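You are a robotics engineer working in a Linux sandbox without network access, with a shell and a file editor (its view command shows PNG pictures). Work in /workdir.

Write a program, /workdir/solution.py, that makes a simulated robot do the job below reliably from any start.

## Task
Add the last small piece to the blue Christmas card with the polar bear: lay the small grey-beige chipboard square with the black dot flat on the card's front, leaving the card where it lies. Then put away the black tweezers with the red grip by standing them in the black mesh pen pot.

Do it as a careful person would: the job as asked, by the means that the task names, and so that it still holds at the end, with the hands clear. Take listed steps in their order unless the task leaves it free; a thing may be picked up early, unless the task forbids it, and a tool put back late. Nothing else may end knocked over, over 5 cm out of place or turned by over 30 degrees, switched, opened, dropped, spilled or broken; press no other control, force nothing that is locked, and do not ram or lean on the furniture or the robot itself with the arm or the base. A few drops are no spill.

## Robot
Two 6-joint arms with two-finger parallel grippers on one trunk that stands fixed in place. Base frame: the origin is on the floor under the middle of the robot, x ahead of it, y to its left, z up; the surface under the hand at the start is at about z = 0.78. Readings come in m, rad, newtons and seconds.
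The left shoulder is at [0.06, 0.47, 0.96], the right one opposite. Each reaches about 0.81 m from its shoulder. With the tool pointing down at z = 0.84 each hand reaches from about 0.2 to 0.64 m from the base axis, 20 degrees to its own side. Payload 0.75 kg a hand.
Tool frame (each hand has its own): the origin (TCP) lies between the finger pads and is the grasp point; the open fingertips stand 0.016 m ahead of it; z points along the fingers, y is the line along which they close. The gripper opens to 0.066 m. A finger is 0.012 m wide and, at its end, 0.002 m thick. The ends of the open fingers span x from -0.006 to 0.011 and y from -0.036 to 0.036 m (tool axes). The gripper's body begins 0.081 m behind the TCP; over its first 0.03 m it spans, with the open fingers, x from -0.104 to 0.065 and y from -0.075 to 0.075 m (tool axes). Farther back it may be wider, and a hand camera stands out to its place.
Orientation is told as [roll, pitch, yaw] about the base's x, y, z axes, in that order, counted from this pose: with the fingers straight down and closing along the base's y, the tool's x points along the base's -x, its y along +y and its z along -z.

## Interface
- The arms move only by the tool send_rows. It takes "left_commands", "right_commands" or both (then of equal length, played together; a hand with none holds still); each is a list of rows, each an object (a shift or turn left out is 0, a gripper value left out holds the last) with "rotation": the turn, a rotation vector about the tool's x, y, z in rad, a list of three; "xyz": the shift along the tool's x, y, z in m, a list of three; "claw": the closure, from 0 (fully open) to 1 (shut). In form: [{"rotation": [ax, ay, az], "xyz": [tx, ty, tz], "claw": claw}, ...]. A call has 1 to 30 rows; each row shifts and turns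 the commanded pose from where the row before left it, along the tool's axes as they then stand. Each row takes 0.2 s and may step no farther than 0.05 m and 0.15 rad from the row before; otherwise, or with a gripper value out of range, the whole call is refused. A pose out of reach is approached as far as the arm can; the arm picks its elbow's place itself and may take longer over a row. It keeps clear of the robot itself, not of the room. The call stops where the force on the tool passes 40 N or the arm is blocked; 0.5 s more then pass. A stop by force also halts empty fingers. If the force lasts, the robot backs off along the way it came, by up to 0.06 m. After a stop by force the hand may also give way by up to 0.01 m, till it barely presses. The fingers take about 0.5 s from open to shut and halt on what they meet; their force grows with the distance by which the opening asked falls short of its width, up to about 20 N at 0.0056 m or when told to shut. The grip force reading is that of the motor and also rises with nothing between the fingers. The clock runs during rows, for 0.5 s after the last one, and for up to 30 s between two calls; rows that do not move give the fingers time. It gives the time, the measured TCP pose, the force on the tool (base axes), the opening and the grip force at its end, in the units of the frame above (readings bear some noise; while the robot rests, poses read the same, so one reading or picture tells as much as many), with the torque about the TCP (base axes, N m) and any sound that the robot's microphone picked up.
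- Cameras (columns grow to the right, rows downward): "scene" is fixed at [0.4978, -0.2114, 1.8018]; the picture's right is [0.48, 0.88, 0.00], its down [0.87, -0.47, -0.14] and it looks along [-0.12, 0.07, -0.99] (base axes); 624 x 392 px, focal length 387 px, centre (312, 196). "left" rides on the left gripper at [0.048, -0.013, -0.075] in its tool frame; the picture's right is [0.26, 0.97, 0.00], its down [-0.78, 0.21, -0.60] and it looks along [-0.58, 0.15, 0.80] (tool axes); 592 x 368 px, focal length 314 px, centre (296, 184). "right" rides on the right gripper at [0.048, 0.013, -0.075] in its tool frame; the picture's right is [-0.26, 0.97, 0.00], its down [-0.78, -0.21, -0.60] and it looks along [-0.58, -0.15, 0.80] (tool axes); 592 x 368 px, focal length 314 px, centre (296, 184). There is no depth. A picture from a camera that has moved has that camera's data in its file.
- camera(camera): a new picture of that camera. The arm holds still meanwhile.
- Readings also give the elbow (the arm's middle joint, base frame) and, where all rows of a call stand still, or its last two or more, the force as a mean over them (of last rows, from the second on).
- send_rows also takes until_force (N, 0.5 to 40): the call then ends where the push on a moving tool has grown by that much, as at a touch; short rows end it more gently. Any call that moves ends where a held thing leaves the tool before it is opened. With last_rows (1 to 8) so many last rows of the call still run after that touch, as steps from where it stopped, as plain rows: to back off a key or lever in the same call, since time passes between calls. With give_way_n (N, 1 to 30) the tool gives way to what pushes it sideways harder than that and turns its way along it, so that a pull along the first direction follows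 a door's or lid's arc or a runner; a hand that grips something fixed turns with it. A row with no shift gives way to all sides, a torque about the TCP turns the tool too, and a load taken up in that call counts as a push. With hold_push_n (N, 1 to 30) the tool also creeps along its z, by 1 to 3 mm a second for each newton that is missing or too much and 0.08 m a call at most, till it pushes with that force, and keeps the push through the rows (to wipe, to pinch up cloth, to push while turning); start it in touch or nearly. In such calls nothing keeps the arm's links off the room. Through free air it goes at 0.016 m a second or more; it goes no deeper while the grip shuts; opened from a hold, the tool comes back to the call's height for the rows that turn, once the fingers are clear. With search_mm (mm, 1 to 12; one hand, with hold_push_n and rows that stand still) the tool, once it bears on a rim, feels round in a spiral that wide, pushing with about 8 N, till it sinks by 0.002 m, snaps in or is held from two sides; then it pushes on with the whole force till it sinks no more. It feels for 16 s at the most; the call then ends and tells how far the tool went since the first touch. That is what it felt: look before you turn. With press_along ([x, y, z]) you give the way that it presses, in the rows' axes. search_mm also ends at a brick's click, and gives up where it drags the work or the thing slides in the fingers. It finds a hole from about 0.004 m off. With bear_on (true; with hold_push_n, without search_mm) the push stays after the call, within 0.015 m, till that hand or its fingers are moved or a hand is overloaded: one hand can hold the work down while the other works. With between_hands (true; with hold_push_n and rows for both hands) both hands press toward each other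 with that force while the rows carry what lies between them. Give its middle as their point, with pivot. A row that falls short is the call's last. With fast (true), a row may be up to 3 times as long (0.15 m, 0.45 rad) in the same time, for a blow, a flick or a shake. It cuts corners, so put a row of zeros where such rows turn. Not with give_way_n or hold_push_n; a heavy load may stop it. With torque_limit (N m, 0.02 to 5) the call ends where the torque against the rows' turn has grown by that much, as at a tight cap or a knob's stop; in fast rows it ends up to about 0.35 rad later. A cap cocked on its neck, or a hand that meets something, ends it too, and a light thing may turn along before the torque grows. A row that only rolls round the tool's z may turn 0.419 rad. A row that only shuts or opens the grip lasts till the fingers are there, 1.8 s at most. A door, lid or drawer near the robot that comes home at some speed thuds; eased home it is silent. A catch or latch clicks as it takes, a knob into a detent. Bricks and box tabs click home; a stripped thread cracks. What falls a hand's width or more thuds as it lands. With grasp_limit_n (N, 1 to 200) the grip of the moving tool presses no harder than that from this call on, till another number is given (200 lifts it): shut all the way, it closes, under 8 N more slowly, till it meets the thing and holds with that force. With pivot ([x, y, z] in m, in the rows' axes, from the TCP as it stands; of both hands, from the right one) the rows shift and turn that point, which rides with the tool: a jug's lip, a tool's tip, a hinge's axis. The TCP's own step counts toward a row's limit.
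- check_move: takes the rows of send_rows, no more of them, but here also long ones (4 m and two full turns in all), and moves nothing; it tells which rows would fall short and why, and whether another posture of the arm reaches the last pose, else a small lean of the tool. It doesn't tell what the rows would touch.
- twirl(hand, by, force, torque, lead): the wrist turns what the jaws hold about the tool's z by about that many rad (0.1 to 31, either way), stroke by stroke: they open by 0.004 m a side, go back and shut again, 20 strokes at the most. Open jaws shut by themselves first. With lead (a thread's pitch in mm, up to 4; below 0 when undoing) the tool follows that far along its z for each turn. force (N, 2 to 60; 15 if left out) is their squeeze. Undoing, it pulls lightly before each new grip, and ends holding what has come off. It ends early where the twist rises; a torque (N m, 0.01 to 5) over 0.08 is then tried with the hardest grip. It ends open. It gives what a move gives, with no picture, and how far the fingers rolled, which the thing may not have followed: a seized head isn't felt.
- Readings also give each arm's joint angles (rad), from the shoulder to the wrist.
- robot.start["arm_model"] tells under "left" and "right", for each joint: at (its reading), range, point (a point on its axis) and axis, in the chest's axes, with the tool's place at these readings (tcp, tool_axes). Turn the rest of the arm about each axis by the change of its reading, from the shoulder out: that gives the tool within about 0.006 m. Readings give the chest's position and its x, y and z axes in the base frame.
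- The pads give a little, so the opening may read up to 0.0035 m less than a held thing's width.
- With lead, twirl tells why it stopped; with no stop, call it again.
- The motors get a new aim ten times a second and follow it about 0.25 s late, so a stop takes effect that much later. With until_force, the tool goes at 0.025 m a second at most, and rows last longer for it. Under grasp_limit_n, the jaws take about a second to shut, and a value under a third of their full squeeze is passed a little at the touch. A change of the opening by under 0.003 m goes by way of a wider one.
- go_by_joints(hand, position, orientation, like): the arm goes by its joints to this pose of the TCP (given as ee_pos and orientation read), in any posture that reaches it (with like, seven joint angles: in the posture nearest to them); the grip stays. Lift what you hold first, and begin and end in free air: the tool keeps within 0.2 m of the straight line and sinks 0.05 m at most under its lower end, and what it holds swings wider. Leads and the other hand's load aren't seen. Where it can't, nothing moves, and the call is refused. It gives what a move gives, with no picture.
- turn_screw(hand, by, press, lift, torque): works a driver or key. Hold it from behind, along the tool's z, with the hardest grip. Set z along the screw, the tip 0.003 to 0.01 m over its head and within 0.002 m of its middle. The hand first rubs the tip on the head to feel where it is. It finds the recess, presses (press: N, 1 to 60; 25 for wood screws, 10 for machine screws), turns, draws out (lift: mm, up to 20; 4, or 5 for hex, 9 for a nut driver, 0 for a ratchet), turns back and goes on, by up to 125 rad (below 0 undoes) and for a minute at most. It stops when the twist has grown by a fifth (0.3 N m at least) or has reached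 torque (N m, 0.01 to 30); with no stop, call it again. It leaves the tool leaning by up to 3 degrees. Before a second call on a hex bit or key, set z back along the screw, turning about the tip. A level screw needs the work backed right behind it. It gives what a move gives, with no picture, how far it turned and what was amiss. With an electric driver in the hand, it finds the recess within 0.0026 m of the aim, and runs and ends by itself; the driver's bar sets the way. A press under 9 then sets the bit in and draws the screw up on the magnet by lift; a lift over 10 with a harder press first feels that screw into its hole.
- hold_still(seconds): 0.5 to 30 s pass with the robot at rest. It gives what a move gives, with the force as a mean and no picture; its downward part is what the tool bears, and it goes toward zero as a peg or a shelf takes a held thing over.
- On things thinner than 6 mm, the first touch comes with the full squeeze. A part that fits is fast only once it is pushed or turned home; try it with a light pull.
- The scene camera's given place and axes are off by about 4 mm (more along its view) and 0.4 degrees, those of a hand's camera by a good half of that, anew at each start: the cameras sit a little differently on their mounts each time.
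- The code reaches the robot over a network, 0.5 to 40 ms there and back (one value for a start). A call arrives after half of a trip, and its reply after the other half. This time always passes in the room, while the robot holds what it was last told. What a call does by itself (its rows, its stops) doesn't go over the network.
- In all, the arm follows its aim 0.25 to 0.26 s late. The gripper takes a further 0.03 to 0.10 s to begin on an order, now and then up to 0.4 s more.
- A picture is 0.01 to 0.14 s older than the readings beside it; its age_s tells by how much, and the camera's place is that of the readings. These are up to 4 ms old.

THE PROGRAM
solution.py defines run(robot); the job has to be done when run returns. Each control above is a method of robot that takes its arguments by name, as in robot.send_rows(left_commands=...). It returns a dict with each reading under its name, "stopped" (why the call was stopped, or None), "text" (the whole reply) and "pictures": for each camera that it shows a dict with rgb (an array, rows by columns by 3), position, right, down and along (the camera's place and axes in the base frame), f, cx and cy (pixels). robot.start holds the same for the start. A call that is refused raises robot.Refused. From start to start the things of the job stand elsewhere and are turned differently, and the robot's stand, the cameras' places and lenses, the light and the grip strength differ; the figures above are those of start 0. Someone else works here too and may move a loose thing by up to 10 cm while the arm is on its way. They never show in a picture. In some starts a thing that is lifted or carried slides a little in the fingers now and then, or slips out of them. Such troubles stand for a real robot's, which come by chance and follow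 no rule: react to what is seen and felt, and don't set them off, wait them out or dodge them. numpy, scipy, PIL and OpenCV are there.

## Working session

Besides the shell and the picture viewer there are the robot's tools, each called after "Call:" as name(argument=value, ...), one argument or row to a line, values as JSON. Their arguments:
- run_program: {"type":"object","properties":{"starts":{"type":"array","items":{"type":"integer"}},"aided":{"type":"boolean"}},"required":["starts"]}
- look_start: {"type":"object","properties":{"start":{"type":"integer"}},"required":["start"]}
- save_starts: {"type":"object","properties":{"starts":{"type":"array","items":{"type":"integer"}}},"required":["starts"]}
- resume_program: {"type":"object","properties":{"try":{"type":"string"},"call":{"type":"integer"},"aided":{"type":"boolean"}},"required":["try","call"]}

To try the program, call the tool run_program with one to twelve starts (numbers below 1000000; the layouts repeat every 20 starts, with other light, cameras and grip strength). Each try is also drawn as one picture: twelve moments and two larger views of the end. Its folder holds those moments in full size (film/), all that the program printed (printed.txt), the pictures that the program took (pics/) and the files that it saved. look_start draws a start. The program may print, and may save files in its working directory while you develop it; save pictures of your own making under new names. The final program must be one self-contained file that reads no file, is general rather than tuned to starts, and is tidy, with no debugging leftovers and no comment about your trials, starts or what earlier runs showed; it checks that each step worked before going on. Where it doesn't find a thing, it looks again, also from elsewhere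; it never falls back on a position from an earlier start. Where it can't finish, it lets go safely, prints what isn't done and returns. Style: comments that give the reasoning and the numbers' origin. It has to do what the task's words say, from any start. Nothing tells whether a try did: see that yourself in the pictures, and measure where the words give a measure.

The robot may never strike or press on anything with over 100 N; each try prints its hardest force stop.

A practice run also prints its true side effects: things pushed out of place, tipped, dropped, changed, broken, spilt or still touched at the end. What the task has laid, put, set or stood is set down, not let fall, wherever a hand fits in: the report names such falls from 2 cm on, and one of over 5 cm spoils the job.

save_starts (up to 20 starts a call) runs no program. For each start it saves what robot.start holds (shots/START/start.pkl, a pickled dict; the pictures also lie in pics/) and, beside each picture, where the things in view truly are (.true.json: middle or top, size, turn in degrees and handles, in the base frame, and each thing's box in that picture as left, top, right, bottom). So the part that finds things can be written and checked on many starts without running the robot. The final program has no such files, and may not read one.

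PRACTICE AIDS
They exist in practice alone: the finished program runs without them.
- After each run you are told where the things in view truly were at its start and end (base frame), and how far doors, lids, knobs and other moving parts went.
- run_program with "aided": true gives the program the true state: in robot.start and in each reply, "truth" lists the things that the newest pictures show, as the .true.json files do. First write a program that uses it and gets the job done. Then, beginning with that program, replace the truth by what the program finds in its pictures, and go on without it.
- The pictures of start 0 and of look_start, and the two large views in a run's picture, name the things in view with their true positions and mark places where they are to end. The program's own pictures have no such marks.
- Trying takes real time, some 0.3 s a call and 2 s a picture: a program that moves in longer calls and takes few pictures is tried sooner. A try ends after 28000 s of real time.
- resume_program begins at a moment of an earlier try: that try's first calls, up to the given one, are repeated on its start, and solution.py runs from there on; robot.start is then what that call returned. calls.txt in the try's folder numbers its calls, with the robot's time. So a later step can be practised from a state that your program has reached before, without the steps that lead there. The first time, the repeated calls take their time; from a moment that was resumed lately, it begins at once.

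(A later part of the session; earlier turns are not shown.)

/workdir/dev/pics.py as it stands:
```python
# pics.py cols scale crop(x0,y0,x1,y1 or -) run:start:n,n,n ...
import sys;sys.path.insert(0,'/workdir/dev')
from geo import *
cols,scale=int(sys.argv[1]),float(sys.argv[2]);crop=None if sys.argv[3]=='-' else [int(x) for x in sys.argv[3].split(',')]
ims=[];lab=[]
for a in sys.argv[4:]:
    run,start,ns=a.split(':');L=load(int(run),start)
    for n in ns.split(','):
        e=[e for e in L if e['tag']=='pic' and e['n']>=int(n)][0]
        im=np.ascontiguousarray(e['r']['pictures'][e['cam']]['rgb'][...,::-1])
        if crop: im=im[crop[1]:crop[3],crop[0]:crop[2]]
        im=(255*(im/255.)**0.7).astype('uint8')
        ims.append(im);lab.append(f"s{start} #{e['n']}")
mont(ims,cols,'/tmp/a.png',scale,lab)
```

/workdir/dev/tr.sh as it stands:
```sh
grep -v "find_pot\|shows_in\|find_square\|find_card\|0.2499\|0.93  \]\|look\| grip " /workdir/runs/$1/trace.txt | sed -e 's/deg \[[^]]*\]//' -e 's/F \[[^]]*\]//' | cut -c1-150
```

Call:
run_program(
  starts=[227,228,229,230,231,232,233,234,235,236,237,238],
  aided=true,
)

```text
start 227: the program ran to its end; ended at 184 s after 102 calls; force stops 0; side effects: none; picture: runs/076_start227/film.png
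truly, at the start (base frame, m): chipboard square middle [0.41, 0.149, 0.781], turned -99.0 degrees; tweezers middle [0.688, -0.139, 0.791], turned -99.0 degrees; pen pot middle [0.324, -0.271, 0.829], turned -122.0 degrees; ribbon bow middle [0.355, -0.04, 0.783], turned to -4.5 degrees (shut -9.0, open 60.0); ribbon bow middle [0.385, -0.04, 0.786], turned to -0.0 degrees (shut -4.0, open 60.0); card front middle [0.413, -0.053, 0.782], turned to -0.0 degrees (shut 0.0, open 172.0); wax pick middle [0.587, 0.063, 0.79], turned 99.0 degrees; pointed paper snowflake middle [0.608, -0.28, 0.786], turned -82.0 degrees; pick cap middle [0.641, -0.18, 0.791], turned 69.0 degrees; feathery paper snowflake middle [0.637, -0.132, 0.786], turned -72.0 degrees; pointed paper snowflake middle [0.661, -0.178, 0.786], turned -70.0 degrees
truly, at the end (base frame, m): chipboard square middle [0.426, -0.047, 0.785], turned -112.0 degrees; christmas card middle [0.413, -0.056, 0.78], turned -22.0 degrees; tweezers middle [0.32, -0.274, 0.83], turned 154.0 degrees; pen pot middle [0.324, -0.271, 0.829], turned -122.0 degrees; tweezer grip middle [0.316, -0.277, 0.838], turned to -0.0 degrees (shut 0.0, open 4.0); card offcut middle [0.525, 0.644, 0.784], turned -95.0 degrees; card offcut middle [0.525, 0.668, 0.784], turned -91.0 degrees; scrap tray middle [0.525, 0.68, 0.792], turned -90.0 degrees
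truly, parts that move: ribbon bow turns from -9 (shut) to 60 (open) degrees: -4.5 at the start, -4.5 to -4.5 on the way, -4.5 at the end; ribbon bow turns from -4 (shut) to 60 (open) degrees: -0 at the start, -4 to -0 on the way, -4 at the end; card front turns from 0 (shut) to 172 (open) degrees: -0 at the start, -0 to -0 on the way, -0 at the end; tweezer grip turns from 0 (shut) to 4 (open) degrees: -0 at the start, -0 to -0 on the way, -0 at the end; sequin box lid turns from 0 (shut) to 150 (open) degrees: -0 at the start, -0 to -0 on the way, -0 at the end; ribbon bow turns from -9 (shut) to 60 (open) degrees: -4.4 at the start, -4.7 to -4.4 on the way, -4.7 at the end
Setback: stopped in row 5 (right hand): the held thing left the tool; the commanded pose is now the measured one

start 228: the program ran to its end; ended at 157 s after 77 calls; force stops 0; side effects: none; picture: runs/076_start228/film.png
truly, at the start (base frame, m): chipboard square middle [0.402, 0.107, 0.781], turned 41.0 degrees; tweezers middle [0.688, -0.189, 0.791], turned -99.0 degrees; pen pot middle [0.449, -0.304, 0.829], turned -33.0 degrees; ribbon bow middle [0.432, -0.081, 0.783], turned to -4.5 degrees (shut -9.0, open 60.0); ribbon bow middle [0.422, -0.11, 0.786], turned to -0.0 degrees (shut -4.0, open 60.0); card front middle [0.401, -0.133, 0.782], turned to -0.0 degrees (shut 0.0, open 172.0); wax pick middle [0.587, 0.013, 0.79], turned 99.0 degrees; pointed paper snowflake middle [0.608, -0.33, 0.786], turned -82.0 degrees; pick cap middle [0.641, -0.23, 0.791], turned 69.0 degrees
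truly, at the end (base frame, m): chipboard square middle [0.407, -0.148, 0.785], turned -40.0 degrees; tweezers middle [0.432, -0.295, 0.838], turned 151.0 degrees; pen pot middle [0.448, -0.307, 0.829], turned -34.0 degrees; tweezer grip middle [0.433, -0.297, 0.847], turned to -0.0 degrees (shut 0.0, open 4.0); scrap tray middle [0.525, 0.63, 0.792], turned -90.0 degrees
truly, parts that move: ribbon bow turns from -9 (shut) to 60 (open) degrees: -4.5 at the start, -4.5 to -4.5 on the way, -4.5 at the end; ribbon bow turns from -4 (shut) to 60 (open) degrees: -0 at the start, -0 to -0 on the way, -0 at the end; card front turns from 0 (shut) to 172 (open) degrees: -0 at the start, -0 to -0 on the way, -0 at the end; tweezer grip turns from 0 (shut) to 4 (open) degrees: -0 at the start, -0 to -0 on the way, -0 at the end; sequin box lid turns from 0 (shut) to 150 (open) degrees: -0 at the start, -0 to -0 on the way, -0 at the end; ribbon bow turns from -4 (shut) to 60 (open) degrees: -4 at the start, -4 to -4 on the way, -4 at the end; ribbon bow turns from -9 (shut) to 60 (open) degrees: -3.8 at the start, -3.8 to -3.8 on the way, -3.8 at the end; ribbon bow turns from -4 (shut) to 60 (open) degrees: -4 at the start, -4 to -3.4 on the way, -4 at the end

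start 229: the program ran to its end; ended at 216 s after 121 calls; force stops 0; side effects: none; picture: runs/076_start229/film.png
truly, at the start (base frame, m): chipboard square middle [0.369, 0.217, 0.781], turned 180.0 degrees; tweezers middle [0.688, -0.189, 0.791], turned -99.0 degrees; pen pot middle [0.339, -0.24, 0.829], turned 168.0 degrees; ribbon bow middle [0.38, -0.062, 0.783], turned to -4.5 degrees (shut -9.0, open 60.0); ribbon bow middle [0.376, -0.032, 0.786], turned to -0.0 degrees (shut -4.0, open 60.0); card front middle [0.385, -0.002, 0.782], turned to -0.0 degrees (shut 0.0, open 172.0); wax pick middle [0.587, 0.013, 0.79], turned 99.0 degrees; feathery paper snowflake middle [0.637, -0.182, 0.786], turned -72.0 degrees; pick cap middle [0.641, -0.23, 0.791], turned 69.0 degrees; pointed paper snowflake middle [0.608, -0.33, 0.786], turned -82.0 degrees; pointed paper snowflake middle [0.661, -0.228, 0.786], turned -70.0 degrees
truly, at the end (base frame, m): chipboard square middle [0.369, 0.016, 0.785], turned 163.0 degrees; tweezers middle [0.337, -0.245, 0.83], turned -104.0 degrees; pen pot middle [0.336, -0.242, 0.829], turned 167.0 degrees; tweezer grip middle [0.34, -0.247, 0.838], turned to -0.0 degrees (shut 0.0, open 4.0); card offcut middle [0.525, 0.594, 0.784], turned -95.0 degrees; card offcut middle [0.525, 0.618, 0.784], turned -91.0 degrees; scrap tray middle [0.525, 0.63, 0.792], turned -90.0 degrees; card offcut middle [0.525, 0.642, 0.784], turned -87.0 degrees; card offcut middle [0.525, 0.666, 0.784], turned -83.0 degrees
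truly, parts that move: ribbon bow turns from -9 (shut) to 60 (open) degrees: -4.5 at the start, -4.5 to -3.8 on the way, -4.1 at the end; ribbon bow turns from -4 (shut) to 60 (open) degrees: -0 at the start, -0 to 0.1 on the way, 0.1 at the end; card front turns from 0 (shut) to 172 (open) degrees: -0 at the start, -0 to -0 on the way, -0 at the end; tweezer grip turns from 0 (shut) to 4 (open) degrees: -0 at the start, -0 to -0 on the way, -0 at the end; sequin box lid turns from 0 (shut) to 150 (open) degrees: -0 at the start, -0 to -0 on the way, -0 at the end; ribbon bow turns from -4 (shut) to 60 (open) degrees: 0.1 at the start, 0.1 to 0.1 on the way, 0.1 at the end; ribbon bow turns from -9 (shut) to 60 (open) degrees: -4.5 at the start, -4.5 to -4.5 on the way, -4.5 at the end; ribbon bow turns from -9 (shut) to 60 (open) degrees: -4.5 at the start, -4.5 to -4.5 on the way, -4.5 at the end
Setback: stopped in row 27 (right hand): the held thing left the tool; the commanded pose is now the measured one
Setback: the right hand cannot reach [0.35  0.002 0.93 ]
Setback: the right hand cannot reach [0.35  0.003 0.93 ]
Setback: the right hand cannot reach [0.35  0.003 0.93 ]
Setback: the right hand cannot reach [0.35  0.003 0.93 ]
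Setback: the right hand cannot reach [0.35  0.002 0.93 ]
Setback: the right hand cannot reach [0.35  0.002 0.93 ]
Setback: the right hand cannot reach [ 0.34  -0.005  0.93 ]

start 230: the program ran to its end; ended at 460 s after 309 calls; force stops 0; side effects: card was pushed out of place; tile doesn't lie flat; picture: runs/076_start230/film.png
truly, at the start (base frame, m): chipboard square middle [0.378, 0.258, 0.781], turned 107.0 degrees; tweezers middle [0.688, -0.139, 0.791], turned -99.0 degrees; pen pot middle [0.428, -0.351, 0.829], turned -8.0 degrees; ribbon bow middle [0.331, 0.124, 0.783], turned to -4.5 degrees (shut -9.0, open 60.0); ribbon bow middle [0.357, 0.107, 0.786], turned to -0.0 degrees (shut -4.0, open 60.0); card front middle [0.373, 0.081, 0.782], turned to -0.0 degrees (shut 0.0, open 172.0); wax pick middle [0.587, 0.063, 0.79], turned 99.0 degrees; pointed paper snowflake middle [0.608, -0.28, 0.786], turned -82.0 degrees; feathery paper snowflake middle [0.637, -0.132, 0.786], turned -72.0 degrees; pick cap middle [0.641, -0.18, 0.791], turned 69.0 degrees; pointed paper snowflake middle [0.661, -0.178, 0.786], turned -70.0 degrees
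truly, at the end (base frame, m): chipboard square middle [0.45, 0.124, 0.784], turned 100.0 degrees; tweezers middle [0.688, -0.139, 0.791], turned -99.0 degrees; pen pot middle [0.428, -0.351, 0.829], turned -8.0 degrees; card offcut middle [0.525, 0.644, 0.784], turned -95.0 degrees; card offcut middle [0.525, 0.668, 0.784], turned -91.0 degrees; scrap tray middle [0.525, 0.68, 0.792], turned -90.0 degrees
truly, parts that move: ribbon bow turns from -9 (shut) to 60 (open) degrees: -4.5 at the start, -4.5 to -4.5 on the way, -4.5 at the end; ribbon bow turns from -4 (shut) to 60 (open) degrees: -0 at the start, -3.7 to -0 on the way, -3.7 at the end; card front turns from 0 (shut) to 172 (open) degrees: -0 at the start, -0 to -0 on the way, -0 at the end; tweezer grip turns from 0 (shut) to 4 (open) degrees: -0 at the start, -0 to -0 on the way, -0 at the end; ribbon bow turns from -4 (shut) to 60 (open) degrees: -4 at the start, -4 to -4 on the way, -4 at the end; ribbon bow turns from -9 (shut) to 60 (open) degrees: -3 at the start, -3.9 to -3 on the way, -3.9 at the end; ribbon bow turns from -4 (shut) to 60 (open) degrees: -4 at the start, -4.1 to -4 on the way, -4.1 at the end; ribbon bow turns from -4 (shut) to 60 (open) degrees: -3.9 at the start, -3.9 to -3.9 on the way, -3.9 at the end
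Setback: stopped in row 15 (left hand): the held thing left the tool; the commanded pose is now the measured one
Setback: the fingers are 0 mm apart and do not hold the square
Setback: the fingers are 0 mm apart and do not hold the square
Setback: the fingers are 0 mm apart and do not hold the square
Setback: the fingers are 0 mm apart and do not hold the square
Setback: the fingers are 0 mm apart and do not hold the square
Setback: the fingers are 0 mm apart and do not hold the square
Setback: the fingers are 0 mm apart and do not hold the square
Setback: the fingers are 0 mm apart and do not hold the square
Setback: the fingers are 0 mm apart and do not hold the square
Not done: the square is not on the card, and the tweezers are not put away.

start 231: the program ran to its end; ended at 220 s after 134 calls; force stops 0; side effects: snowflake was pushed out of place; picture: runs/076_start231/film.png
truly, at the start (base frame, m): chipboard square middle [0.371, 0.196, 0.781], turned 51.0 degrees; tweezers middle [0.688, -0.189, 0.791], turned -99.0 degrees; pen pot middle [0.385, -0.243, 0.829], turned -127.0 degrees; card front middle [0.377, 0.033, 0.782], turned to -0.0 degrees (shut 0.0, open 172.0); ribbon bow middle [0.382, 0.003, 0.786], turned to -0.0 degrees (shut -4.0, open 60.0); ribbon bow middle [0.399, -0.023, 0.783], turned to -4.5 degrees (shut -9.0, open 60.0); wax pick middle [0.587, 0.013, 0.79], turned 99.0 degrees; feathery paper snowflake middle [0.637, -0.182, 0.786], turned -72.0 degrees; pick cap middle [0.641, -0.23, 0.791], turned 69.0 degrees; pointed paper snowflake middle [0.608, -0.33, 0.786], turned -82.0 degrees
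truly, at the end (base frame, m): chipboard square middle [0.36, 0.042, 0.785], turned 16.0 degrees; christmas card middle [0.382, 0.029, 0.78], turned 102.0 degrees; tweezers middle [0.364, -0.239, 0.839], turned 174.0 degrees; pen pot middle [0.385, -0.243, 0.829], turned -127.0 degrees; tweezer grip middle [0.365, -0.241, 0.847], turned to -0.0 degrees (shut 0.0, open 4.0); card offcut middle [0.525, 0.594, 0.784], turned -95.0 degrees; card offcut middle [0.525, 0.618, 0.784], turned -91.0 degrees; scrap tray middle [0.525, 0.63, 0.792], turned -90.0 degrees; card offcut middle [0.525, 0.642, 0.784], turned -87.0 degrees; card offcut middle [0.525, 0.666, 0.784], turned -83.0 degrees
truly, parts that move: card front turns from 0 (shut) to 172 (open) degrees: -0 at the start, -0 to -0 on the way, -0 at the end; ribbon bow turns from -4 (shut) to 60 (open) degrees: -0 at the start, -0 to -0 on the way, 0 at the end; ribbon bow turns from -9 (shut) to 60 (open) degrees: -4.5 at the start, -4.5 to -4.5 on the way, -4.5 at the end; tweezer grip turns from 0 (shut) to 4 (open) degrees: -0 at the start, -0 to 0.1 on the way, -0 at the end; ribbon bow turns from -4 (shut) to 60 (open) degrees: 0.4 at the start, 0.4 to 0.4 on the way, 0.4 at the end; ribbon bow turns from -9 (shut) to 60 (open) degrees: -4.5 at the start, -4.5 to -4.5 on the way, -4.5 at the end; ribbon bow turns from -9 (shut) to 60 (open) degrees: -4.5 at the start, -4.5 to -4.1 on the way, -4.1 at the end; ribbon bow turns from -4 (shut) to 60 (open) degrees: 0.4 at the start, 0.4 to 0.4 on the way, 0.4 at the end
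Setback: stopped in row 11 (left hand): the held thing left the tool; the commanded pose is now the measured one
Setback: the fingers are 3 mm apart and do not hold the tweezers

start 232: the program ran to its end; ended at 311 s after 164 calls; force stops 0; side effects: none; picture: runs/076_start232/film.png
truly, at the start (base frame, m): chipboard square middle [0.388, 0.224, 0.781], turned 176.0 degrees; tweezers middle [0.688, -0.189, 0.791], turned -99.0 degrees; pen pot middle [0.406, -0.375, 0.829], turned -6.0 degrees; ribbon bow middle [0.375, -0.032, 0.786], turned to -0.0 degrees (shut -4.0, open 60.0); card front middle [0.387, -0.004, 0.782], turned to -0.0 degrees (shut 0.0, open 172.0); ribbon bow middle [0.375, -0.063, 0.783], turned to -4.5 degrees (shut -9.0, open 60.0); pointed paper snowflake middle [0.608, -0.33, 0.786], turned -82.0 degrees; pick cap middle [0.641, -0.23, 0.791], turned 69.0 degrees; feathery paper snowflake middle [0.637, -0.182, 0.786], turned -72.0 degrees; pointed paper snowflake middle [0.661, -0.228, 0.786], turned -70.0 degrees; wax pick middle [0.587, 0.013, 0.79], turned 99.0 degrees; tweezer grip middle [0.686, -0.196, 0.796], turned to -0.0 degrees (shut 0.0, open 4.0)
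truly, at the end (base frame, m): chipboard square middle [0.377, 0.014, 0.785], turned 160.0 degrees; tweezers middle [0.419, -0.376, 0.837], turned -162.0 degrees; pen pot middle [0.406, -0.375, 0.829], turned -6.0 degrees; tweezer grip middle [0.413, -0.381, 0.833], turned to -0.0 degrees (shut 0.0, open 4.0); card offcut middle [0.525, 0.594, 0.784], turned -95.0 degrees; card offcut middle [0.525, 0.618, 0.784], turned -91.0 degrees; scrap tray middle [0.525, 0.63, 0.792], turned -90.0 degrees; card offcut middle [0.525, 0.642, 0.784], turned -87.0 degrees; card offcut middle [0.525, 0.666, 0.784], turned -83.0 degrees
truly, parts that move: ribbon bow turns from -4 (shut) to 60 (open) degrees: -0 at the start, -3.4 to -0 on the way, -3.2 at the end; card front turns from 0 (shut) to 172 (open) degrees: -0 at the start, -0 to -0 on the way, -0 at the end; ribbon bow turns from -9 (shut) to 60 (open) degrees: -4.5 at the start, -4.5 to -4 on the way, -4.5 at the end; tweezer grip turns from 0 (shut) to 4 (open) degrees: -0 at the start, -0 to 0.1 on the way, -0 at the end; sequin box lid turns from 0 (shut) to 150 (open) degrees: -0 at the start, -0 to -0 on the way, -0 at the end; ribbon bow turns from -9 (shut) to 60 (open) degrees: -4.5 at the start, -4.5 to -4.5 on the way, -4.5 at the end
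Setback: stopped in row 4 (left hand): the held thing left the tool; the commanded pose is now the measured one
Setback: the hand does not see the tweezers at the same place as before
Setback: the tweezers had to be pulled nearer first
Setback: the tweezers had to be pulled nearer first

start 233: the program ran to its end; ended at 117 s after 68 calls; force stops 0; side effects: none; picture: runs/076_start233/film.png
truly, at the start (base frame, m): chipboard square middle [0.378, 0.184, 0.781], turned -26.0 degrees; tweezers middle [0.688, -0.189, 0.791], turned -99.0 degrees; pen pot middle [0.393, -0.297, 0.829], turned 166.0 degrees; ribbon bow middle [0.321, 0.051, 0.783], turned to -4.5 degrees (shut -9.0, open 60.0); ribbon bow middle [0.351, 0.056, 0.786], turned to -0.0 degrees (shut -4.0, open 60.0); card front middle [0.381, 0.048, 0.782], turned to -0.0 degrees (shut 0.0, open 172.0); wax pick middle [0.587, 0.013, 0.79], turned 99.0 degrees
truly, at the end (base frame, m): chipboard square middle [0.396, 0.057, 0.785], turned -16.0 degrees; tweezers middle [0.371, -0.301, 0.84], turned -173.0 degrees; pen pot middle [0.393, -0.297, 0.829], turned 165.0 degrees; tweezer grip middle [0.374, -0.302, 0.848], turned to -0.0 degrees (shut 0.0, open 4.0)
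truly, parts that move: ribbon bow turns from -9 (shut) to 60 (open) degrees: -4.5 at the start, -4.5 to -4.5 on the way, -4.5 at the end; ribbon bow turns from -4 (shut) to 60 (open) degrees: -0 at the start, -3.2 to -0 on the way, -0.2 at the end; card front turns from 0 (shut) to 172 (open) degrees: -0 at the start, -0 to -0 on the way, -0 at the end; tweezer grip turns from 0 (shut) to 4 (open) degrees: -0 at the start, -0 to -0 on the way, -0 at the end; sequin box lid turns from 0 (shut) to 150 (open) degrees: -0 at the start, -0 to -0 on the way, -0 at the end; ribbon bow turns from -9 (shut) to 60 (open) degrees: -4.1 at the start, -4.4 to -4.1 on the way, -4.4 at the end

start 234: the program ran to its end; ended at 120 s after 71 calls; force stops 0; side effects: none; picture: runs/076_start234/film.png
truly, at the start (base frame, m): chipboard square middle [0.381, 0.2, 0.781], turned 156.0 degrees; christmas card middle [0.369, 0.012, 0.78], turned -85.0 degrees; tweezers middle [0.688, -0.189, 0.791], turned -99.0 degrees; pen pot middle [0.363, -0.388, 0.829], turned -135.0 degrees; ribbon bow middle [0.356, 0.071, 0.783], turned to -4.5 degrees (shut -9.0, open 60.0); ribbon bow middle [0.369, 0.043, 0.786], turned to -0.0 degrees (shut -4.0, open 60.0); card front middle [0.371, 0.012, 0.782], turned to -0.0 degrees (shut 0.0, open 172.0); pointed paper snowflake middle [0.608, -0.33, 0.786], turned -82.0 degrees; pick cap middle [0.641, -0.23, 0.791], turned 69.0 degrees; feathery paper snowflake middle [0.637, -0.182, 0.786], turned -72.0 degrees; wax pick middle [0.587, 0.013, 0.79], turned 99.0 degrees; pointed paper snowflake middle [0.661, -0.228, 0.786], turned -70.0 degrees; tweezer grip middle [0.686, -0.196, 0.796], turned to -0.0 degrees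 (shut 0.0, open 4.0)
truly, at the end (base frame, m): chipboard square middle [0.387, 0.003, 0.785], turned 96.0 degrees; tweezers middle [0.344, -0.409, 0.842], turned -112.0 degrees; pen pot middle [0.363, -0.388, 0.829], turned -135.0 degrees; tweezer grip middle [0.347, -0.407, 0.85], turned to -0.0 degrees (shut 0.0, open 4.0); card offcut middle [0.525, 0.594, 0.784], turned -95.0 degrees; card offcut middle [0.525, 0.618, 0.784], turned -91.0 degrees; scrap tray middle [0.525, 0.63, 0.792], turned -90.0 degrees; card offcut middle [0.525, 0.642, 0.784], turned -87.0 degrees; card offcut middle [0.525, 0.666, 0.784], turned -83.0 degrees
truly, parts that move: ribbon bow turns from -9 (shut) to 60 (open) degrees: -4.5 at the start, -4.5 to -4.3 on the way, -4.5 at the end; ribbon bow turns from -4 (shut) to 60 (open) degrees: -0 at the start, -3.5 to 5.3 on the way, 1 at the end; card front turns from 0 (shut) to 172 (open) degrees: -0 at the start, -0 to -0 on the way, -0 at the end; tweezer grip turns from 0 (shut) to 4 (open) degrees: -0 at the start, -0 to 0.6 on the way, -0 at the end; sequin box lid turns from 0 (shut) to 150 (open) degrees: -0 at the start, -0 to -0 on the way, -0 at the end; ribbon bow turns from -4 (shut) to 60 (open) degrees: 1 at the start, 1 to 1 on the way, 1 at the end

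start 235: the program ran to its end; ended at 124 s after 67 calls; force stops 0; side effects: none; picture: runs/076_start235/film.png
truly, at the start (base frame, m): chipboard square middle [0.376, 0.131, 0.781], turned -87.0 degrees; tweezers middle [0.688, -0.189, 0.791], turned -99.0 degrees; pen pot middle [0.325, -0.316, 0.829], turned -51.0 degrees; ribbon bow middle [0.356, -0.03, 0.786], turned to -0.0 degrees (shut -4.0, open 60.0); ribbon bow middle [0.336, -0.053, 0.783], turned to -4.5 degrees (shut -9.0, open 60.0); card front middle [0.384, -0.017, 0.782], turned to -0.0 degrees (shut 0.0, open 172.0); wax pick middle [0.587, 0.013, 0.79], turned 99.0 degrees; pointed paper snowflake middle [0.608, -0.33, 0.786], turned -82.0 degrees; pick cap middle [0.641, -0.229, 0.791], turned 69.0 degrees; feathery paper snowflake middle [0.637, -0.182, 0.786], turned -72.0 degrees
truly, at the end (base frame, m): chipboard square middle [0.386, 0.003, 0.785], turned -59.0 degrees; tweezers middle [0.32, -0.314, 0.831], turned -153.0 degrees; pen pot middle [0.326, -0.32, 0.829], turned -53.0 degrees; tweezer grip middle [0.32, -0.319, 0.838], turned to -0.0 degrees (shut 0.0, open 4.0); card offcut middle [0.525, 0.594, 0.784], turned -95.0 degrees; card offcut middle [0.525, 0.618, 0.784], turned -91.0 degrees; scrap tray middle [0.525, 0.63, 0.792], turned -90.0 degrees; card offcut middle [0.525, 0.642, 0.784], turned -87.0 degrees; card offcut middle [0.525, 0.666, 0.784], turned -83.0 degrees
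truly, parts that move: ribbon bow turns from -4 (shut) to 60 (open) degrees: -0 at the start, -0 to 4.1 on the way, 1 at the end; ribbon bow turns from -9 (shut) to 60 (open) degrees: -4.5 at the start, -4.5 to -4.1 on the way, -4.3 at the end; card front turns from 0 (shut) to 172 (open) degrees: -0 at the start, -0 to -0 on the way, -0 at the end; tweezer grip turns from 0 (shut) to 4 (open) degrees: -0 at the start, -0 to -0 on the way, -0 at the end; sequin box lid turns from 0 (shut) to 150 (open) degrees: -0 at the start, -0 to -0 on the way, -0 at the end; ribbon bow turns from -9 (shut) to 60 (open) degrees: -4.5 at the start, -4.5 to -4.5 on the way, -4.5 at the end

start 236: the program ran to its end; ended at 246 s after 126 calls; force stops 0; side effects: none; picture: runs/076_start236/film.png
truly, at the start (base frame, m): chipboard square middle [0.395, 0.216, 0.781], turned 119.0 degrees; tweezers middle [0.688, -0.139, 0.791], turned -99.0 degrees; pen pot middle [0.413, -0.351, 0.829], turned 176.0 degrees; card front middle [0.403, 0.032, 0.782], turned to -0.0 degrees (shut 0.0, open 172.0); ribbon bow middle [0.428, 0.013, 0.786], turned to -0.0 degrees (shut -4.0, open 60.0); ribbon bow middle [0.457, 0.005, 0.783], turned to -4.5 degrees (shut -9.0, open 60.0); pointed paper snowflake middle [0.608, -0.28, 0.786], turned -82.0 degrees; wax pick middle [0.587, 0.063, 0.79], turned 99.0 degrees; pick cap middle [0.641, -0.18, 0.791], turned 69.0 degrees; feathery paper snowflake middle [0.637, -0.132, 0.786], turned -72.0 degrees; pointed paper snowflake middle [0.661, -0.178, 0.786], turned -70.0 degrees
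truly, at the end (base frame, m): chipboard square middle [0.383, 0.028, 0.785], turned 142.0 degrees; christmas card middle [0.404, 0.033, 0.78], turned 144.0 degrees; tweezers middle [0.404, -0.373, 0.84], turned -104.0 degrees; pen pot middle [0.413, -0.351, 0.829], turned 176.0 degrees; tweezer grip middle [0.406, -0.37, 0.849], turned to -0.0 degrees (shut 0.0, open 4.0); card offcut middle [0.525, 0.644, 0.784], turned -95.0 degrees; card offcut middle [0.525, 0.668, 0.784], turned -91.0 degrees; scrap tray middle [0.525, 0.68, 0.792], turned -90.0 degrees
truly, parts that move: card front turns from 0 (shut) to 172 (open) degrees: -0 at the start, -0 to -0 on the way, -0 at the end; ribbon bow turns from -4 (shut) to 60 (open) degrees: -0 at the start, -0 to 0.1 on the way, 0.1 at the end; ribbon bow turns from -9 (shut) to 60 (open) degrees: -4.5 at the start, -4.5 to -4.2 on the way, -4.5 at the end; tweezer grip turns from 0 (shut) to 4 (open) degrees: -0 at the start, -0 to 0.1 on the way, -0 at the end; sequin box lid turns from 0 (shut) to 150 (open) degrees: -0 at the start, -0 to -0 on the way, -0 at the end; ribbon bow turns from -9 (shut) to 60 (open) degrees: -4.5 at the start, -4.5 to -4.5 on the way, -4.5 at the end
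Setback: the hand does not see the tweezers at the same place as before
Setback: the tweezers had to be pulled nearer first
Setback: the fingers are 0 mm apart and do not hold the tweezers

start 237: the program ran to its end; ended at 125 s after 67 calls; force stops 0; side effects: none; picture: runs/076_start237/film.png
truly, at the start (base frame, m): chipboard square middle [0.384, 0.159, 0.781], turned 25.0 degrees; tweezers middle [0.688, -0.189, 0.791], turned -99.0 degrees; pen pot middle [0.371, -0.299, 0.829], turned -89.0 degrees; card front middle [0.381, -0.073, 0.782], turned to -0.0 degrees (shut 0.0, open 172.0); ribbon bow middle [0.41, -0.061, 0.786], turned to -0.0 degrees (shut -4.0, open 60.0); ribbon bow middle [0.431, -0.039, 0.783], turned to -4.5 degrees (shut -9.0, open 60.0); wax pick middle [0.587, 0.013, 0.79], turned 99.0 degrees
truly, at the end (base frame, m): chipboard square middle [0.373, -0.082, 0.785], turned -62.0 degrees; tweezers middle [0.361, -0.294, 0.831], turned -135.0 degrees; pen pot middle [0.371, -0.299, 0.829], turned -89.0 degrees; tweezer grip middle [0.363, -0.299, 0.838], turned to -0.0 degrees (shut 0.0, open 4.0)
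truly, parts that move: card front turns from 0 (shut) to 172 (open) degrees: -0 at the start, -0 to -0 on the way, -0 at the end; ribbon bow turns from -4 (shut) to 60 (open) degrees: -0 at the start, -0 to 0.1 on the way, 0.1 at the end; ribbon bow turns from -9 (shut) to 60 (open) degrees: -4.5 at the start, -4.5 to -4.4 on the way, -4.5 at the end; tweezer grip turns from 0 (shut) to 4 (open) degrees: -0 at the start, -0 to 0.1 on the way, -0 at the end; sequin box lid turns from 0 (shut) to 150 (open) degrees: -0 at the start, -0 to -0 on the way, -0 at the end; ribbon bow turns from -4 (shut) to 60 (open) degrees: 0.9 at the start, 0.9 to 0.9 on the way, 0.9 at the end; ribbon bow turns from -9 (shut) to 60 (open) degrees: -4.5 at the start, -4.5 to -4.5 on the way, -4.5 at the end; ribbon bow turns from -4 (shut) to 60 (open) degrees: 0.9 at the start, 0.9 to 0.9 on the way, 0.9 at the end

start 238: the program ran to its end; ended at 177 s after 102 calls; force stops 0; side effects: none; picture: runs/076_start238/film.png
truly, at the start (base frame, m): chipboard square middle [0.408, 0.212, 0.781], turned -2.0 degrees; tweezers middle [0.688, -0.189, 0.791], turned -99.0 degrees; pen pot middle [0.365, -0.4, 0.829], turned -131.0 degrees; ribbon bow middle [0.34, 0.003, 0.783], turned to -4.5 degrees (shut -9.0, open 60.0); ribbon bow middle [0.37, 0.005, 0.786], turned to -0.0 degrees (shut -4.0, open 60.0); card front middle [0.399, -0.006, 0.782], turned to -0.0 degrees (shut 0.0, open 172.0); pointed paper snowflake middle [0.608, -0.33, 0.786], turned -82.0 degrees; pick cap middle [0.641, -0.229, 0.791], turned 69.0 degrees; feathery paper snowflake middle [0.637, -0.182, 0.786], turned -72.0 degrees; wax pick middle [0.587, 0.013, 0.79], turned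 99.0 degrees; pointed paper snowflake middle [0.661, -0.228, 0.786], turned -70.0 degrees; tweezer grip middle [0.686, -0.196, 0.796], turned to -0.0 degrees (shut 0.0, open 4.0)
truly, at the end (base frame, m): chipboard square middle [0.412, 0.002, 0.785], turned -18.0 degrees; tweezers middle [0.353, -0.399, 0.831], turned -113.0 degrees; pen pot middle [0.365, -0.4, 0.829], turned -131.0 degrees; tweezer grip middle [0.356, -0.402, 0.839], turned to -0.0 degrees (shut 0.0, open 4.0); card offcut middle [0.525, 0.594, 0.784], turned -95.0 degrees; card offcut middle [0.525, 0.618, 0.784], turned -91.0 degrees; scrap tray middle [0.525, 0.63, 0.792], turned -90.0 degrees; card offcut middle [0.525, 0.642, 0.784], turned -87.0 degrees
truly, parts that move: ribbon bow turns from -9 (shut) to 60 (open) degrees: -4.5 at the start, -4.5 to -4.3 on the way, -4.5 at the end; ribbon bow turns from -4 (shut) to 60 (open) degrees: -0 at the start, -3.9 to -0 on the way, -3.9 at the end; card front turns from 0 (shut) to 172 (open) degrees: -0 at the start, -0 to -0 on the way, -0 at the end; tweezer grip turns from 0 (shut) to 4 (open) degrees: -0 at the start, -0 to -0 on the way, -0 at the end; sequin box lid turns from 0 (shut) to 150 (open) degrees: -0 at the start, -0 to -0 on the way, -0 at the end
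Setback: stopped in row 5 (right hand): the held thing left the tool; the commanded pose is now the measured one
```

```bash
cd /workdir && sh dev/tr.sh 076_start230 | cut -c1-220 | head -90
```

```text
chipboar[0.378, 0.258, 0.781] y107.0 t0 tweezers[0.688, -0.139, 0.791] y-99.0 t2 pen pot[0.428, -0.351, 0.829] y-8.0 t0 card fro[0.373, 0.081, 0.782] 
#1(1) t5.3 l move to [0.2503 0.52   1.1   ] err [-0.2  0.  -0.3]   w65.9/0.0  
#2(1) t9.8 r move to [ 0.2501 -0.52    1.1   ] err [-1.2 -0.8  0.7]   w65.9/0.2  
#5(1) t16.9 l move to [0.3645 0.2864 0.896 ] err [-2.7  0.  -0.6]   w65.9/0.1  
#7(1) t18.3 l move to [0.378  0.2659 0.851 ] err [-0.  -0.1  0.4]   w65.9/0.1  
#8(0) t18.3 l level twist [-2.7 -1.2 -1.2] rise 2.2 w65.9/0.1  
#9(1) t20.2 l set_opening  w50.0/0.1  
#11(2) t23.1 l move to [0.3813 0.2582 0.809 ] err [ 0.6 -1.3 -0.7]   w50.0/0.0  
#14(2) t26.1 l touch_down to [0.3813 0.2576 0.796 ] err [-1.1  0.2  2.2]   w49.6/0.2  
#16(1) t28.1 l set_opening  w35.6/7.7  
#17(1) t29.0 l set_opening  w35.6/8.5  
#18(1) t30.5 l move to [0.3812 0.2573 0.8189] err [ 1.4 -2.8  0.6]   w35.8/8.6  chipboar[0.379, 0.255, 0.805] y107.0 t1
#19(1) t33.9 l move to [0.3861 0.0761 0.819 ] err [-2.  42.2 -9. ]   w24.1/0.1 ! chipboar[0.38, 0.124, 0.787] y124.0 t9
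Setback: stopped in row 15 (left hand): the held thing left the tool; the commanded pose is now the measured one
#20(1) t34.9 l set_opening  w8.5/0.0  
#21(1) t35.8 l set_opening  w0.6/0.0  
#22(1) t36.7 l set_opening  w0.6/0.0  
#23(1) t37.8 l set_opening  w19.5/0.1  
#26(3) t42.0 l move to [0.384  0.1194 0.8131] err [-0.8  1.3 -1.3]   w19.5/0.2  
#27(1) t43.1 l set_opening  w32.5/0.1  
#28(1) t45.1 l move to [0.3837 0.1202 0.8388] err [ 0.5 -0.5 -1.1]   w32.5/0.1  
#30(1) t50.7 l move to [0.2503 0.52   1.1   ] err [-0.5  2.2 -2.1]   w32.5/0.0  
#31(1) t51.9 l set_opening  w65.5/0.0  
#34(1) t58.9 l move to [0.3557 0.1512 0.899 ] err [-0.2  1.5  0.3]   w65.5/0.1  
#36(1) t60.5 l move to [0.385  0.1324 0.854 ] err [-2.2 -0.1 -1.8]   w65.5/0.2  
#37(0) t60.5 l level twist [-3.8  0.6  1.4] rise 1.7 w65.5/0.2  
#38(1) t62.6 l set_opening  w50.5/0.1  
#41(3) t66.8 l move to [0.3851 0.1245 0.812 ] err [ 0.1 -0.8  0. ]   w50.5/0.0  
#44(2) t69.7 l touch_down to [0.3861 0.1244 0.799 ] err [ 1.7 -3.5  5.5]   w50.5/0.0  chipboar[0.382, 0.122, 0.787] y123.0 t8 card fro[0.375, 0.079, 0
#45(1) t71.0 l move to [0.3878 0.1209 0.8175] err [-0.8  1.2  1.5]   w50.5/0.1  chipboar[0.381, 0.123, 0.787] y123.0 t8 card fro[0.374, 0.08, 0.782] y
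#46(1) t72.5 l set_opening  w47.5/0.0  
#48(2) t75.4 l move to [0.3907 0.1178 0.812 ] err [0.  0.7 0. ]   w46.3/0.0  
#51(2) t78.3 l touch_down to [0.3916 0.1172 0.799 ] err [ 1.7 -2.   5.7]   w46.3/0.7  chipboar[0.383, 0.12, 0.786] y123.0 t8 card fro[0.377, 0.077, 0.
#53(1) t84.7 l set_opening  w0.0/0.4  chipboar[0.396, 0.129, 0.789] y128.0 t14 card fro[0.389, 0.085, 0.782] yNone tNone
#54(1) t85.6 l set_opening  w0.0/0.4  
Setback: the fingers are 0 mm apart and do not hold the square
#55(1) t86.5 l set_opening  w0.0/0.6  chipboar[0.396, 0.13, 0.789] y128.0 t14
#56(1) t87.6 l set_opening  w20.0/0.1  chipboar[0.4, 0.133, 0.785] y126.0 t2 card fro[0.39, 0.086, 0.782] yNone tNone
#57(1) t88.8 l move to [0.3933 0.1128 0.8036] err [-0.1 -0.3 -0.3]   w20.0/0.0  
#58(1) t89.9 l set_opening  w32.1/0.0  
#59(1) t91.8 l move to [0.3933 0.1122 0.8295] err [-0.6  1.1 -0.2]   w32.1/0.1  
#61(1) t97.5 l move to [0.2503 0.52   1.1   ] err [-1.  -0.6 -3.2]   w32.1/0.0  
#62(1) t98.6 l set_opening  w65.9/0.0  
#65(1) t107.0 l move to [0.3762 0.1588 0.899 ] err [ 1.7 -2.2  1.7]   w65.9/0.1  
#67(1) t108.4 l move to [0.4047 0.1424 0.854 ] err [ 0.1 -0.4  1.4]   w65.9/0.1  
#68(0) t108.4 l level twist [-3.   0.  -0.7] rise -1.1 w65.9/0.1  
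#69(1) t111.7 l set_opening  w50.5/0.0  
#70(1) t113.2 l move to [0.4041 0.1354 0.812 ] err [ 0.5 -1.6  0.1]   w50.5/0.0  
#73(2) t116.2 l touch_down to [0.4046 0.135  0.799 ] err [ 0.6 -1.6  2.9]   w50.5/0.0  chipboar[0.4, 0.132, 0.784] y126.0 t2 card fro[0.391, 0.086, 0.
#75(1) t120.5 l set_opening  w0.0/5.9  chipboar[0.413, 0.141, 0.784] y126.0 t3 card fro[0.406, 0.096, 0.782] yNone tNone
#76(1) t121.4 l set_opening  w0.0/5.3  
Setback: the fingers are 0 mm apart and do not hold the square
#77(1) t122.3 l set_opening  w0.0/5.8  
#78(1) t123.4 l set_opening  w20.0/0.1  chipboar[0.409, 0.139, 0.784] y126.0 t2 card fro[0.401, 0.093, 0.782] yNone tNone
#79(1) t124.6 l move to [0.404  0.1323 0.8027] err [-1.   0.4  0. ]   w20.0/0.0  chipboar[0.407, 0.14, 0.785] y126.0 t2 card fro[0.4, 0.094, 0.782] yN
#80(1) t125.7 l set_opening  w32.1/0.1  
#81(1) t127.6 l move to [0.4032 0.1321 0.8291] err [-0.3  0.7 -1.8]   w32.1/0.1  
#83(1) t133.5 l move to [0.2503 0.52   1.1   ] err [-0.9  0.1 -0.7]   w32.1/0.0  
#84(1) t134.6 l set_opening  w65.9/0.1  
#87(1) t142.5 l move to [0.3831 0.1676 0.899 ] err [-1.6 -0.9  0.6]   w65.9/0.0  
#89(1) t143.9 l move to [0.4115 0.1493 0.854 ] err [-0.5 -3.2  1.4]   w65.9/0.0  
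#90(0) t143.9 l level twist [-3.4 -0.7 -0.3] rise 2.2 w65.9/0.0  
#91(1) t146.7 l set_opening  w49.6/0.0  
#92(1) t148.4 l move to [0.4136 0.1412 0.812 ] err [ 0.4 -1.4  0.7]   w49.6/0.1  
#95(2) t151.4 l touch_down to [0.4132 0.1406 0.799 ] err [ 2.1 -1.9  6.2]   w49.6/0.0  chipboar[0.409, 0.139, 0.784] y126.0 t2 card fro[0.401, 0.092, 
#96(1) t152.8 l move to [0.4153 0.1387 0.8182] err [-0.1 -0.4 -1. ]   w49.6/0.0  chipboar[0.408, 0.139, 0.785] y126.0 t2 card fro[0.4, 0.093, 0.782] y
#97(1) t153.7 l set_opening  w45.5/0.1  
#98(1) t155.1 l move to [0.4177 0.134  0.812 ] err [-0.4  1.3 -0.9]   w45.5/0.0  
#101(2) t158.0 l touch_down to [0.4188 0.1331 0.799 ] err [ 2.1 -2.6  6.1]   w45.5/0.0  chipboar[0.411, 0.135, 0.784] y126.0 t2 card fro[0.403, 0.089,
#102(1) t159.3 l move to [0.4209 0.1305 0.8181] err [-0.3  0.6 -1.3]   w45.5/0.1  chipboar[0.411, 0.135, 0.785] y126.0 t2
#103(1) t160.2 l set_opening  w45.5/0.0  
#104(1) t161.8 l move to [0.4099 0.1464 0.812 ] err [0.7 1.4 0.2]   w45.5/0.1  
#106(1) t163.0 l move to [0.4121 0.142  0.812 ] err [ 0.4 -0.4 -0.8]   w45.5/0.0  
#109(2) t165.9 l touch_down to [0.4125 0.1413 0.799 ] err [ 1.3 -1.2  6.3]   w45.5/0.0  chipboar[0.412, 0.134, 0.784] y126.0 t2 card fro[0.404, 0.087,
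#111(1) t170.3 l set_opening  w0.0/23.2  chipboar[0.418, 0.139, 0.784] y123.0 t3 card fro[0.409, 0.094, 0.782] yNone tNone
#112(1) t171.2 l set_opening  w0.0/23.5  chipboar[0.418, 0.14, 0.784] y122.0 t3
Setback: the fingers are 0 mm apart and do not hold the square
#113(1) t172.1 l set_opening  w0.0/23.2  chipboar[0.419, 0.14, 0.784] y122.0 t3 card fro[0.409, 0.095, 0.782] yNone tNone
#114(1) t173.3 l set_opening  w20.2/0.8  chipboar[0.417, 0.138, 0.784] y123.0 t3 card fro[0.406, 0.091, 0.782] yNone tNone
#115(1) t174.4 l move to [0.4116 0.1378 0.8023] err [-1.3  0.5  0. ]   w20.0/0.0  chipboar[0.417, 0.139, 0.785] y123.0 t3 card fro[0.406, 0.092, 0.782
#116(1) t175.5 l set_opening  w32.1/0.1  
#117(1) t177.5 l move to [0.4103 0.1378 0.8278] err [-0.4  0.3 -0.6]   w32.1/0.2  
#119(1) t183.1 l move to [0.2503 0.52   1.1   ] err [-0.7  1.7  0. ]   w32.1/0.1  
#120(1) t184.3 l set_opening  w65.9/0.0  
#123(1) t192.3 l move to [0.3958 0.1677 0.899 ] err [-0.8 -2.2  0.3]   w65.9/0.1  
#125(1) t193.8 l move to [0.4208 0.148  0.854 ] err [-1.6 -3.  -0.6]   w65.9/0.0  
#126(0) t193.8 l level twist [-3.1 -0.6 -1.9] rise 1.1 w65.9/0.0  
#127(1) t196.6 l set_opening  w50.3/0.1  
#128(1) t198.1 l move to [0.4218 0.1403 0.812 ] err [ 1.  -1.   1.1]   w50.3/0.1  
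#131(2) t201.1 l touch_down to [0.422 0.14  0.799] err [ 0.8 -1.4  5.7]   w50.3/0.0  chipboar[0.418, 0.137, 0.785] y123.0 t3 card fro[0.407, 0.09, 0.7
```

```bash
cd /workdir && python3 dev/pics.py 3 1.1 - 076:230:35,37,42,49,52,71,74,93,110; sed -n '/^def find_card/,/^def /p' src/b_see.py
```

```text
def find_card(view, before=None):
    """A blue rectangle of the card's size; the frame round the bear tells its top from its foot.

    A quarter of it has to show, which rules out the other blue things on the table. Near where
    it was seen before, and turned much as it was, less will do. Such a view may hide whole sides,
    so the card stays where it was unless 2 cm of an edge speak for a shift (of up to 3 cm).
    """
    step = 0.002
    middle, half, yaws, least = WORK_MIDDLE, WORK_HALF, np.arange(0, 360, 4) * DEG, 0.25
    if before:
        middle, half, yaws, least = before.place, 0.2, before.yaw + np.arange(-21, 22, 3) * DEG, 0.08
    points, tones = view.plan(TABLE_Z + CARD_TOP, step, middle, half)
    # Where the camera's red is overexposed, the mat looks as blue as the card, but plain.
    patterned = cv2.morphologyEx(np.nan_to_num(tones[..., RED]), cv2.MORPH_GRADIENT, np.ones((9, 9))) > 0.1
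    blue = patterned & (tones[..., LIGHT] > -0.7) & (tones[..., RED] < -0.18)
    evidence = np.float32(blue - 1.0 * is_wood(tones) - 0.2 * is_mat(tones))
    deep = np.float32(capped(np.minimum(tones[..., RED] + 0.3, 0), -0.4) * blue)
    cells = np.mgrid[-45:46, -45:46].transpose(1, 2, 0) * step
    doubt = 0.02 * np.minimum(level_distance(points, before.place), 0.03) / step ** 2 if before else 0
    best, card = -np.inf, None
    for yaw in yaws:
        local = cells @ rotation(UP * yaw)[:2, :2]
        edge = (np.abs(local) - CARD_HALF).max(-1)
        frame = np.abs((np.abs(local - [STAMP_X, 0]) - STAMP_HALF).max(-1))
        score = cv2.filter2D(evidence, -1, np.float32(edge < 0), borderType=cv2.BORDER_CONSTANT)
        score += cv2.filter2D(deep, -1, np.float32(3 * (frame < 0.003) - (frame < 0.009))) - doubt
        if score.max() > best:
            best, card = score.max(), Thing(points[peak(score)], yaw)
    if best * step ** 2 < least * 4 * CARD_HALF.prod():
        return None
    return Thing(set_on_surface(view, card.place, CARD_TOP, 0.1), card.yaw)


def find_pot(view):
```

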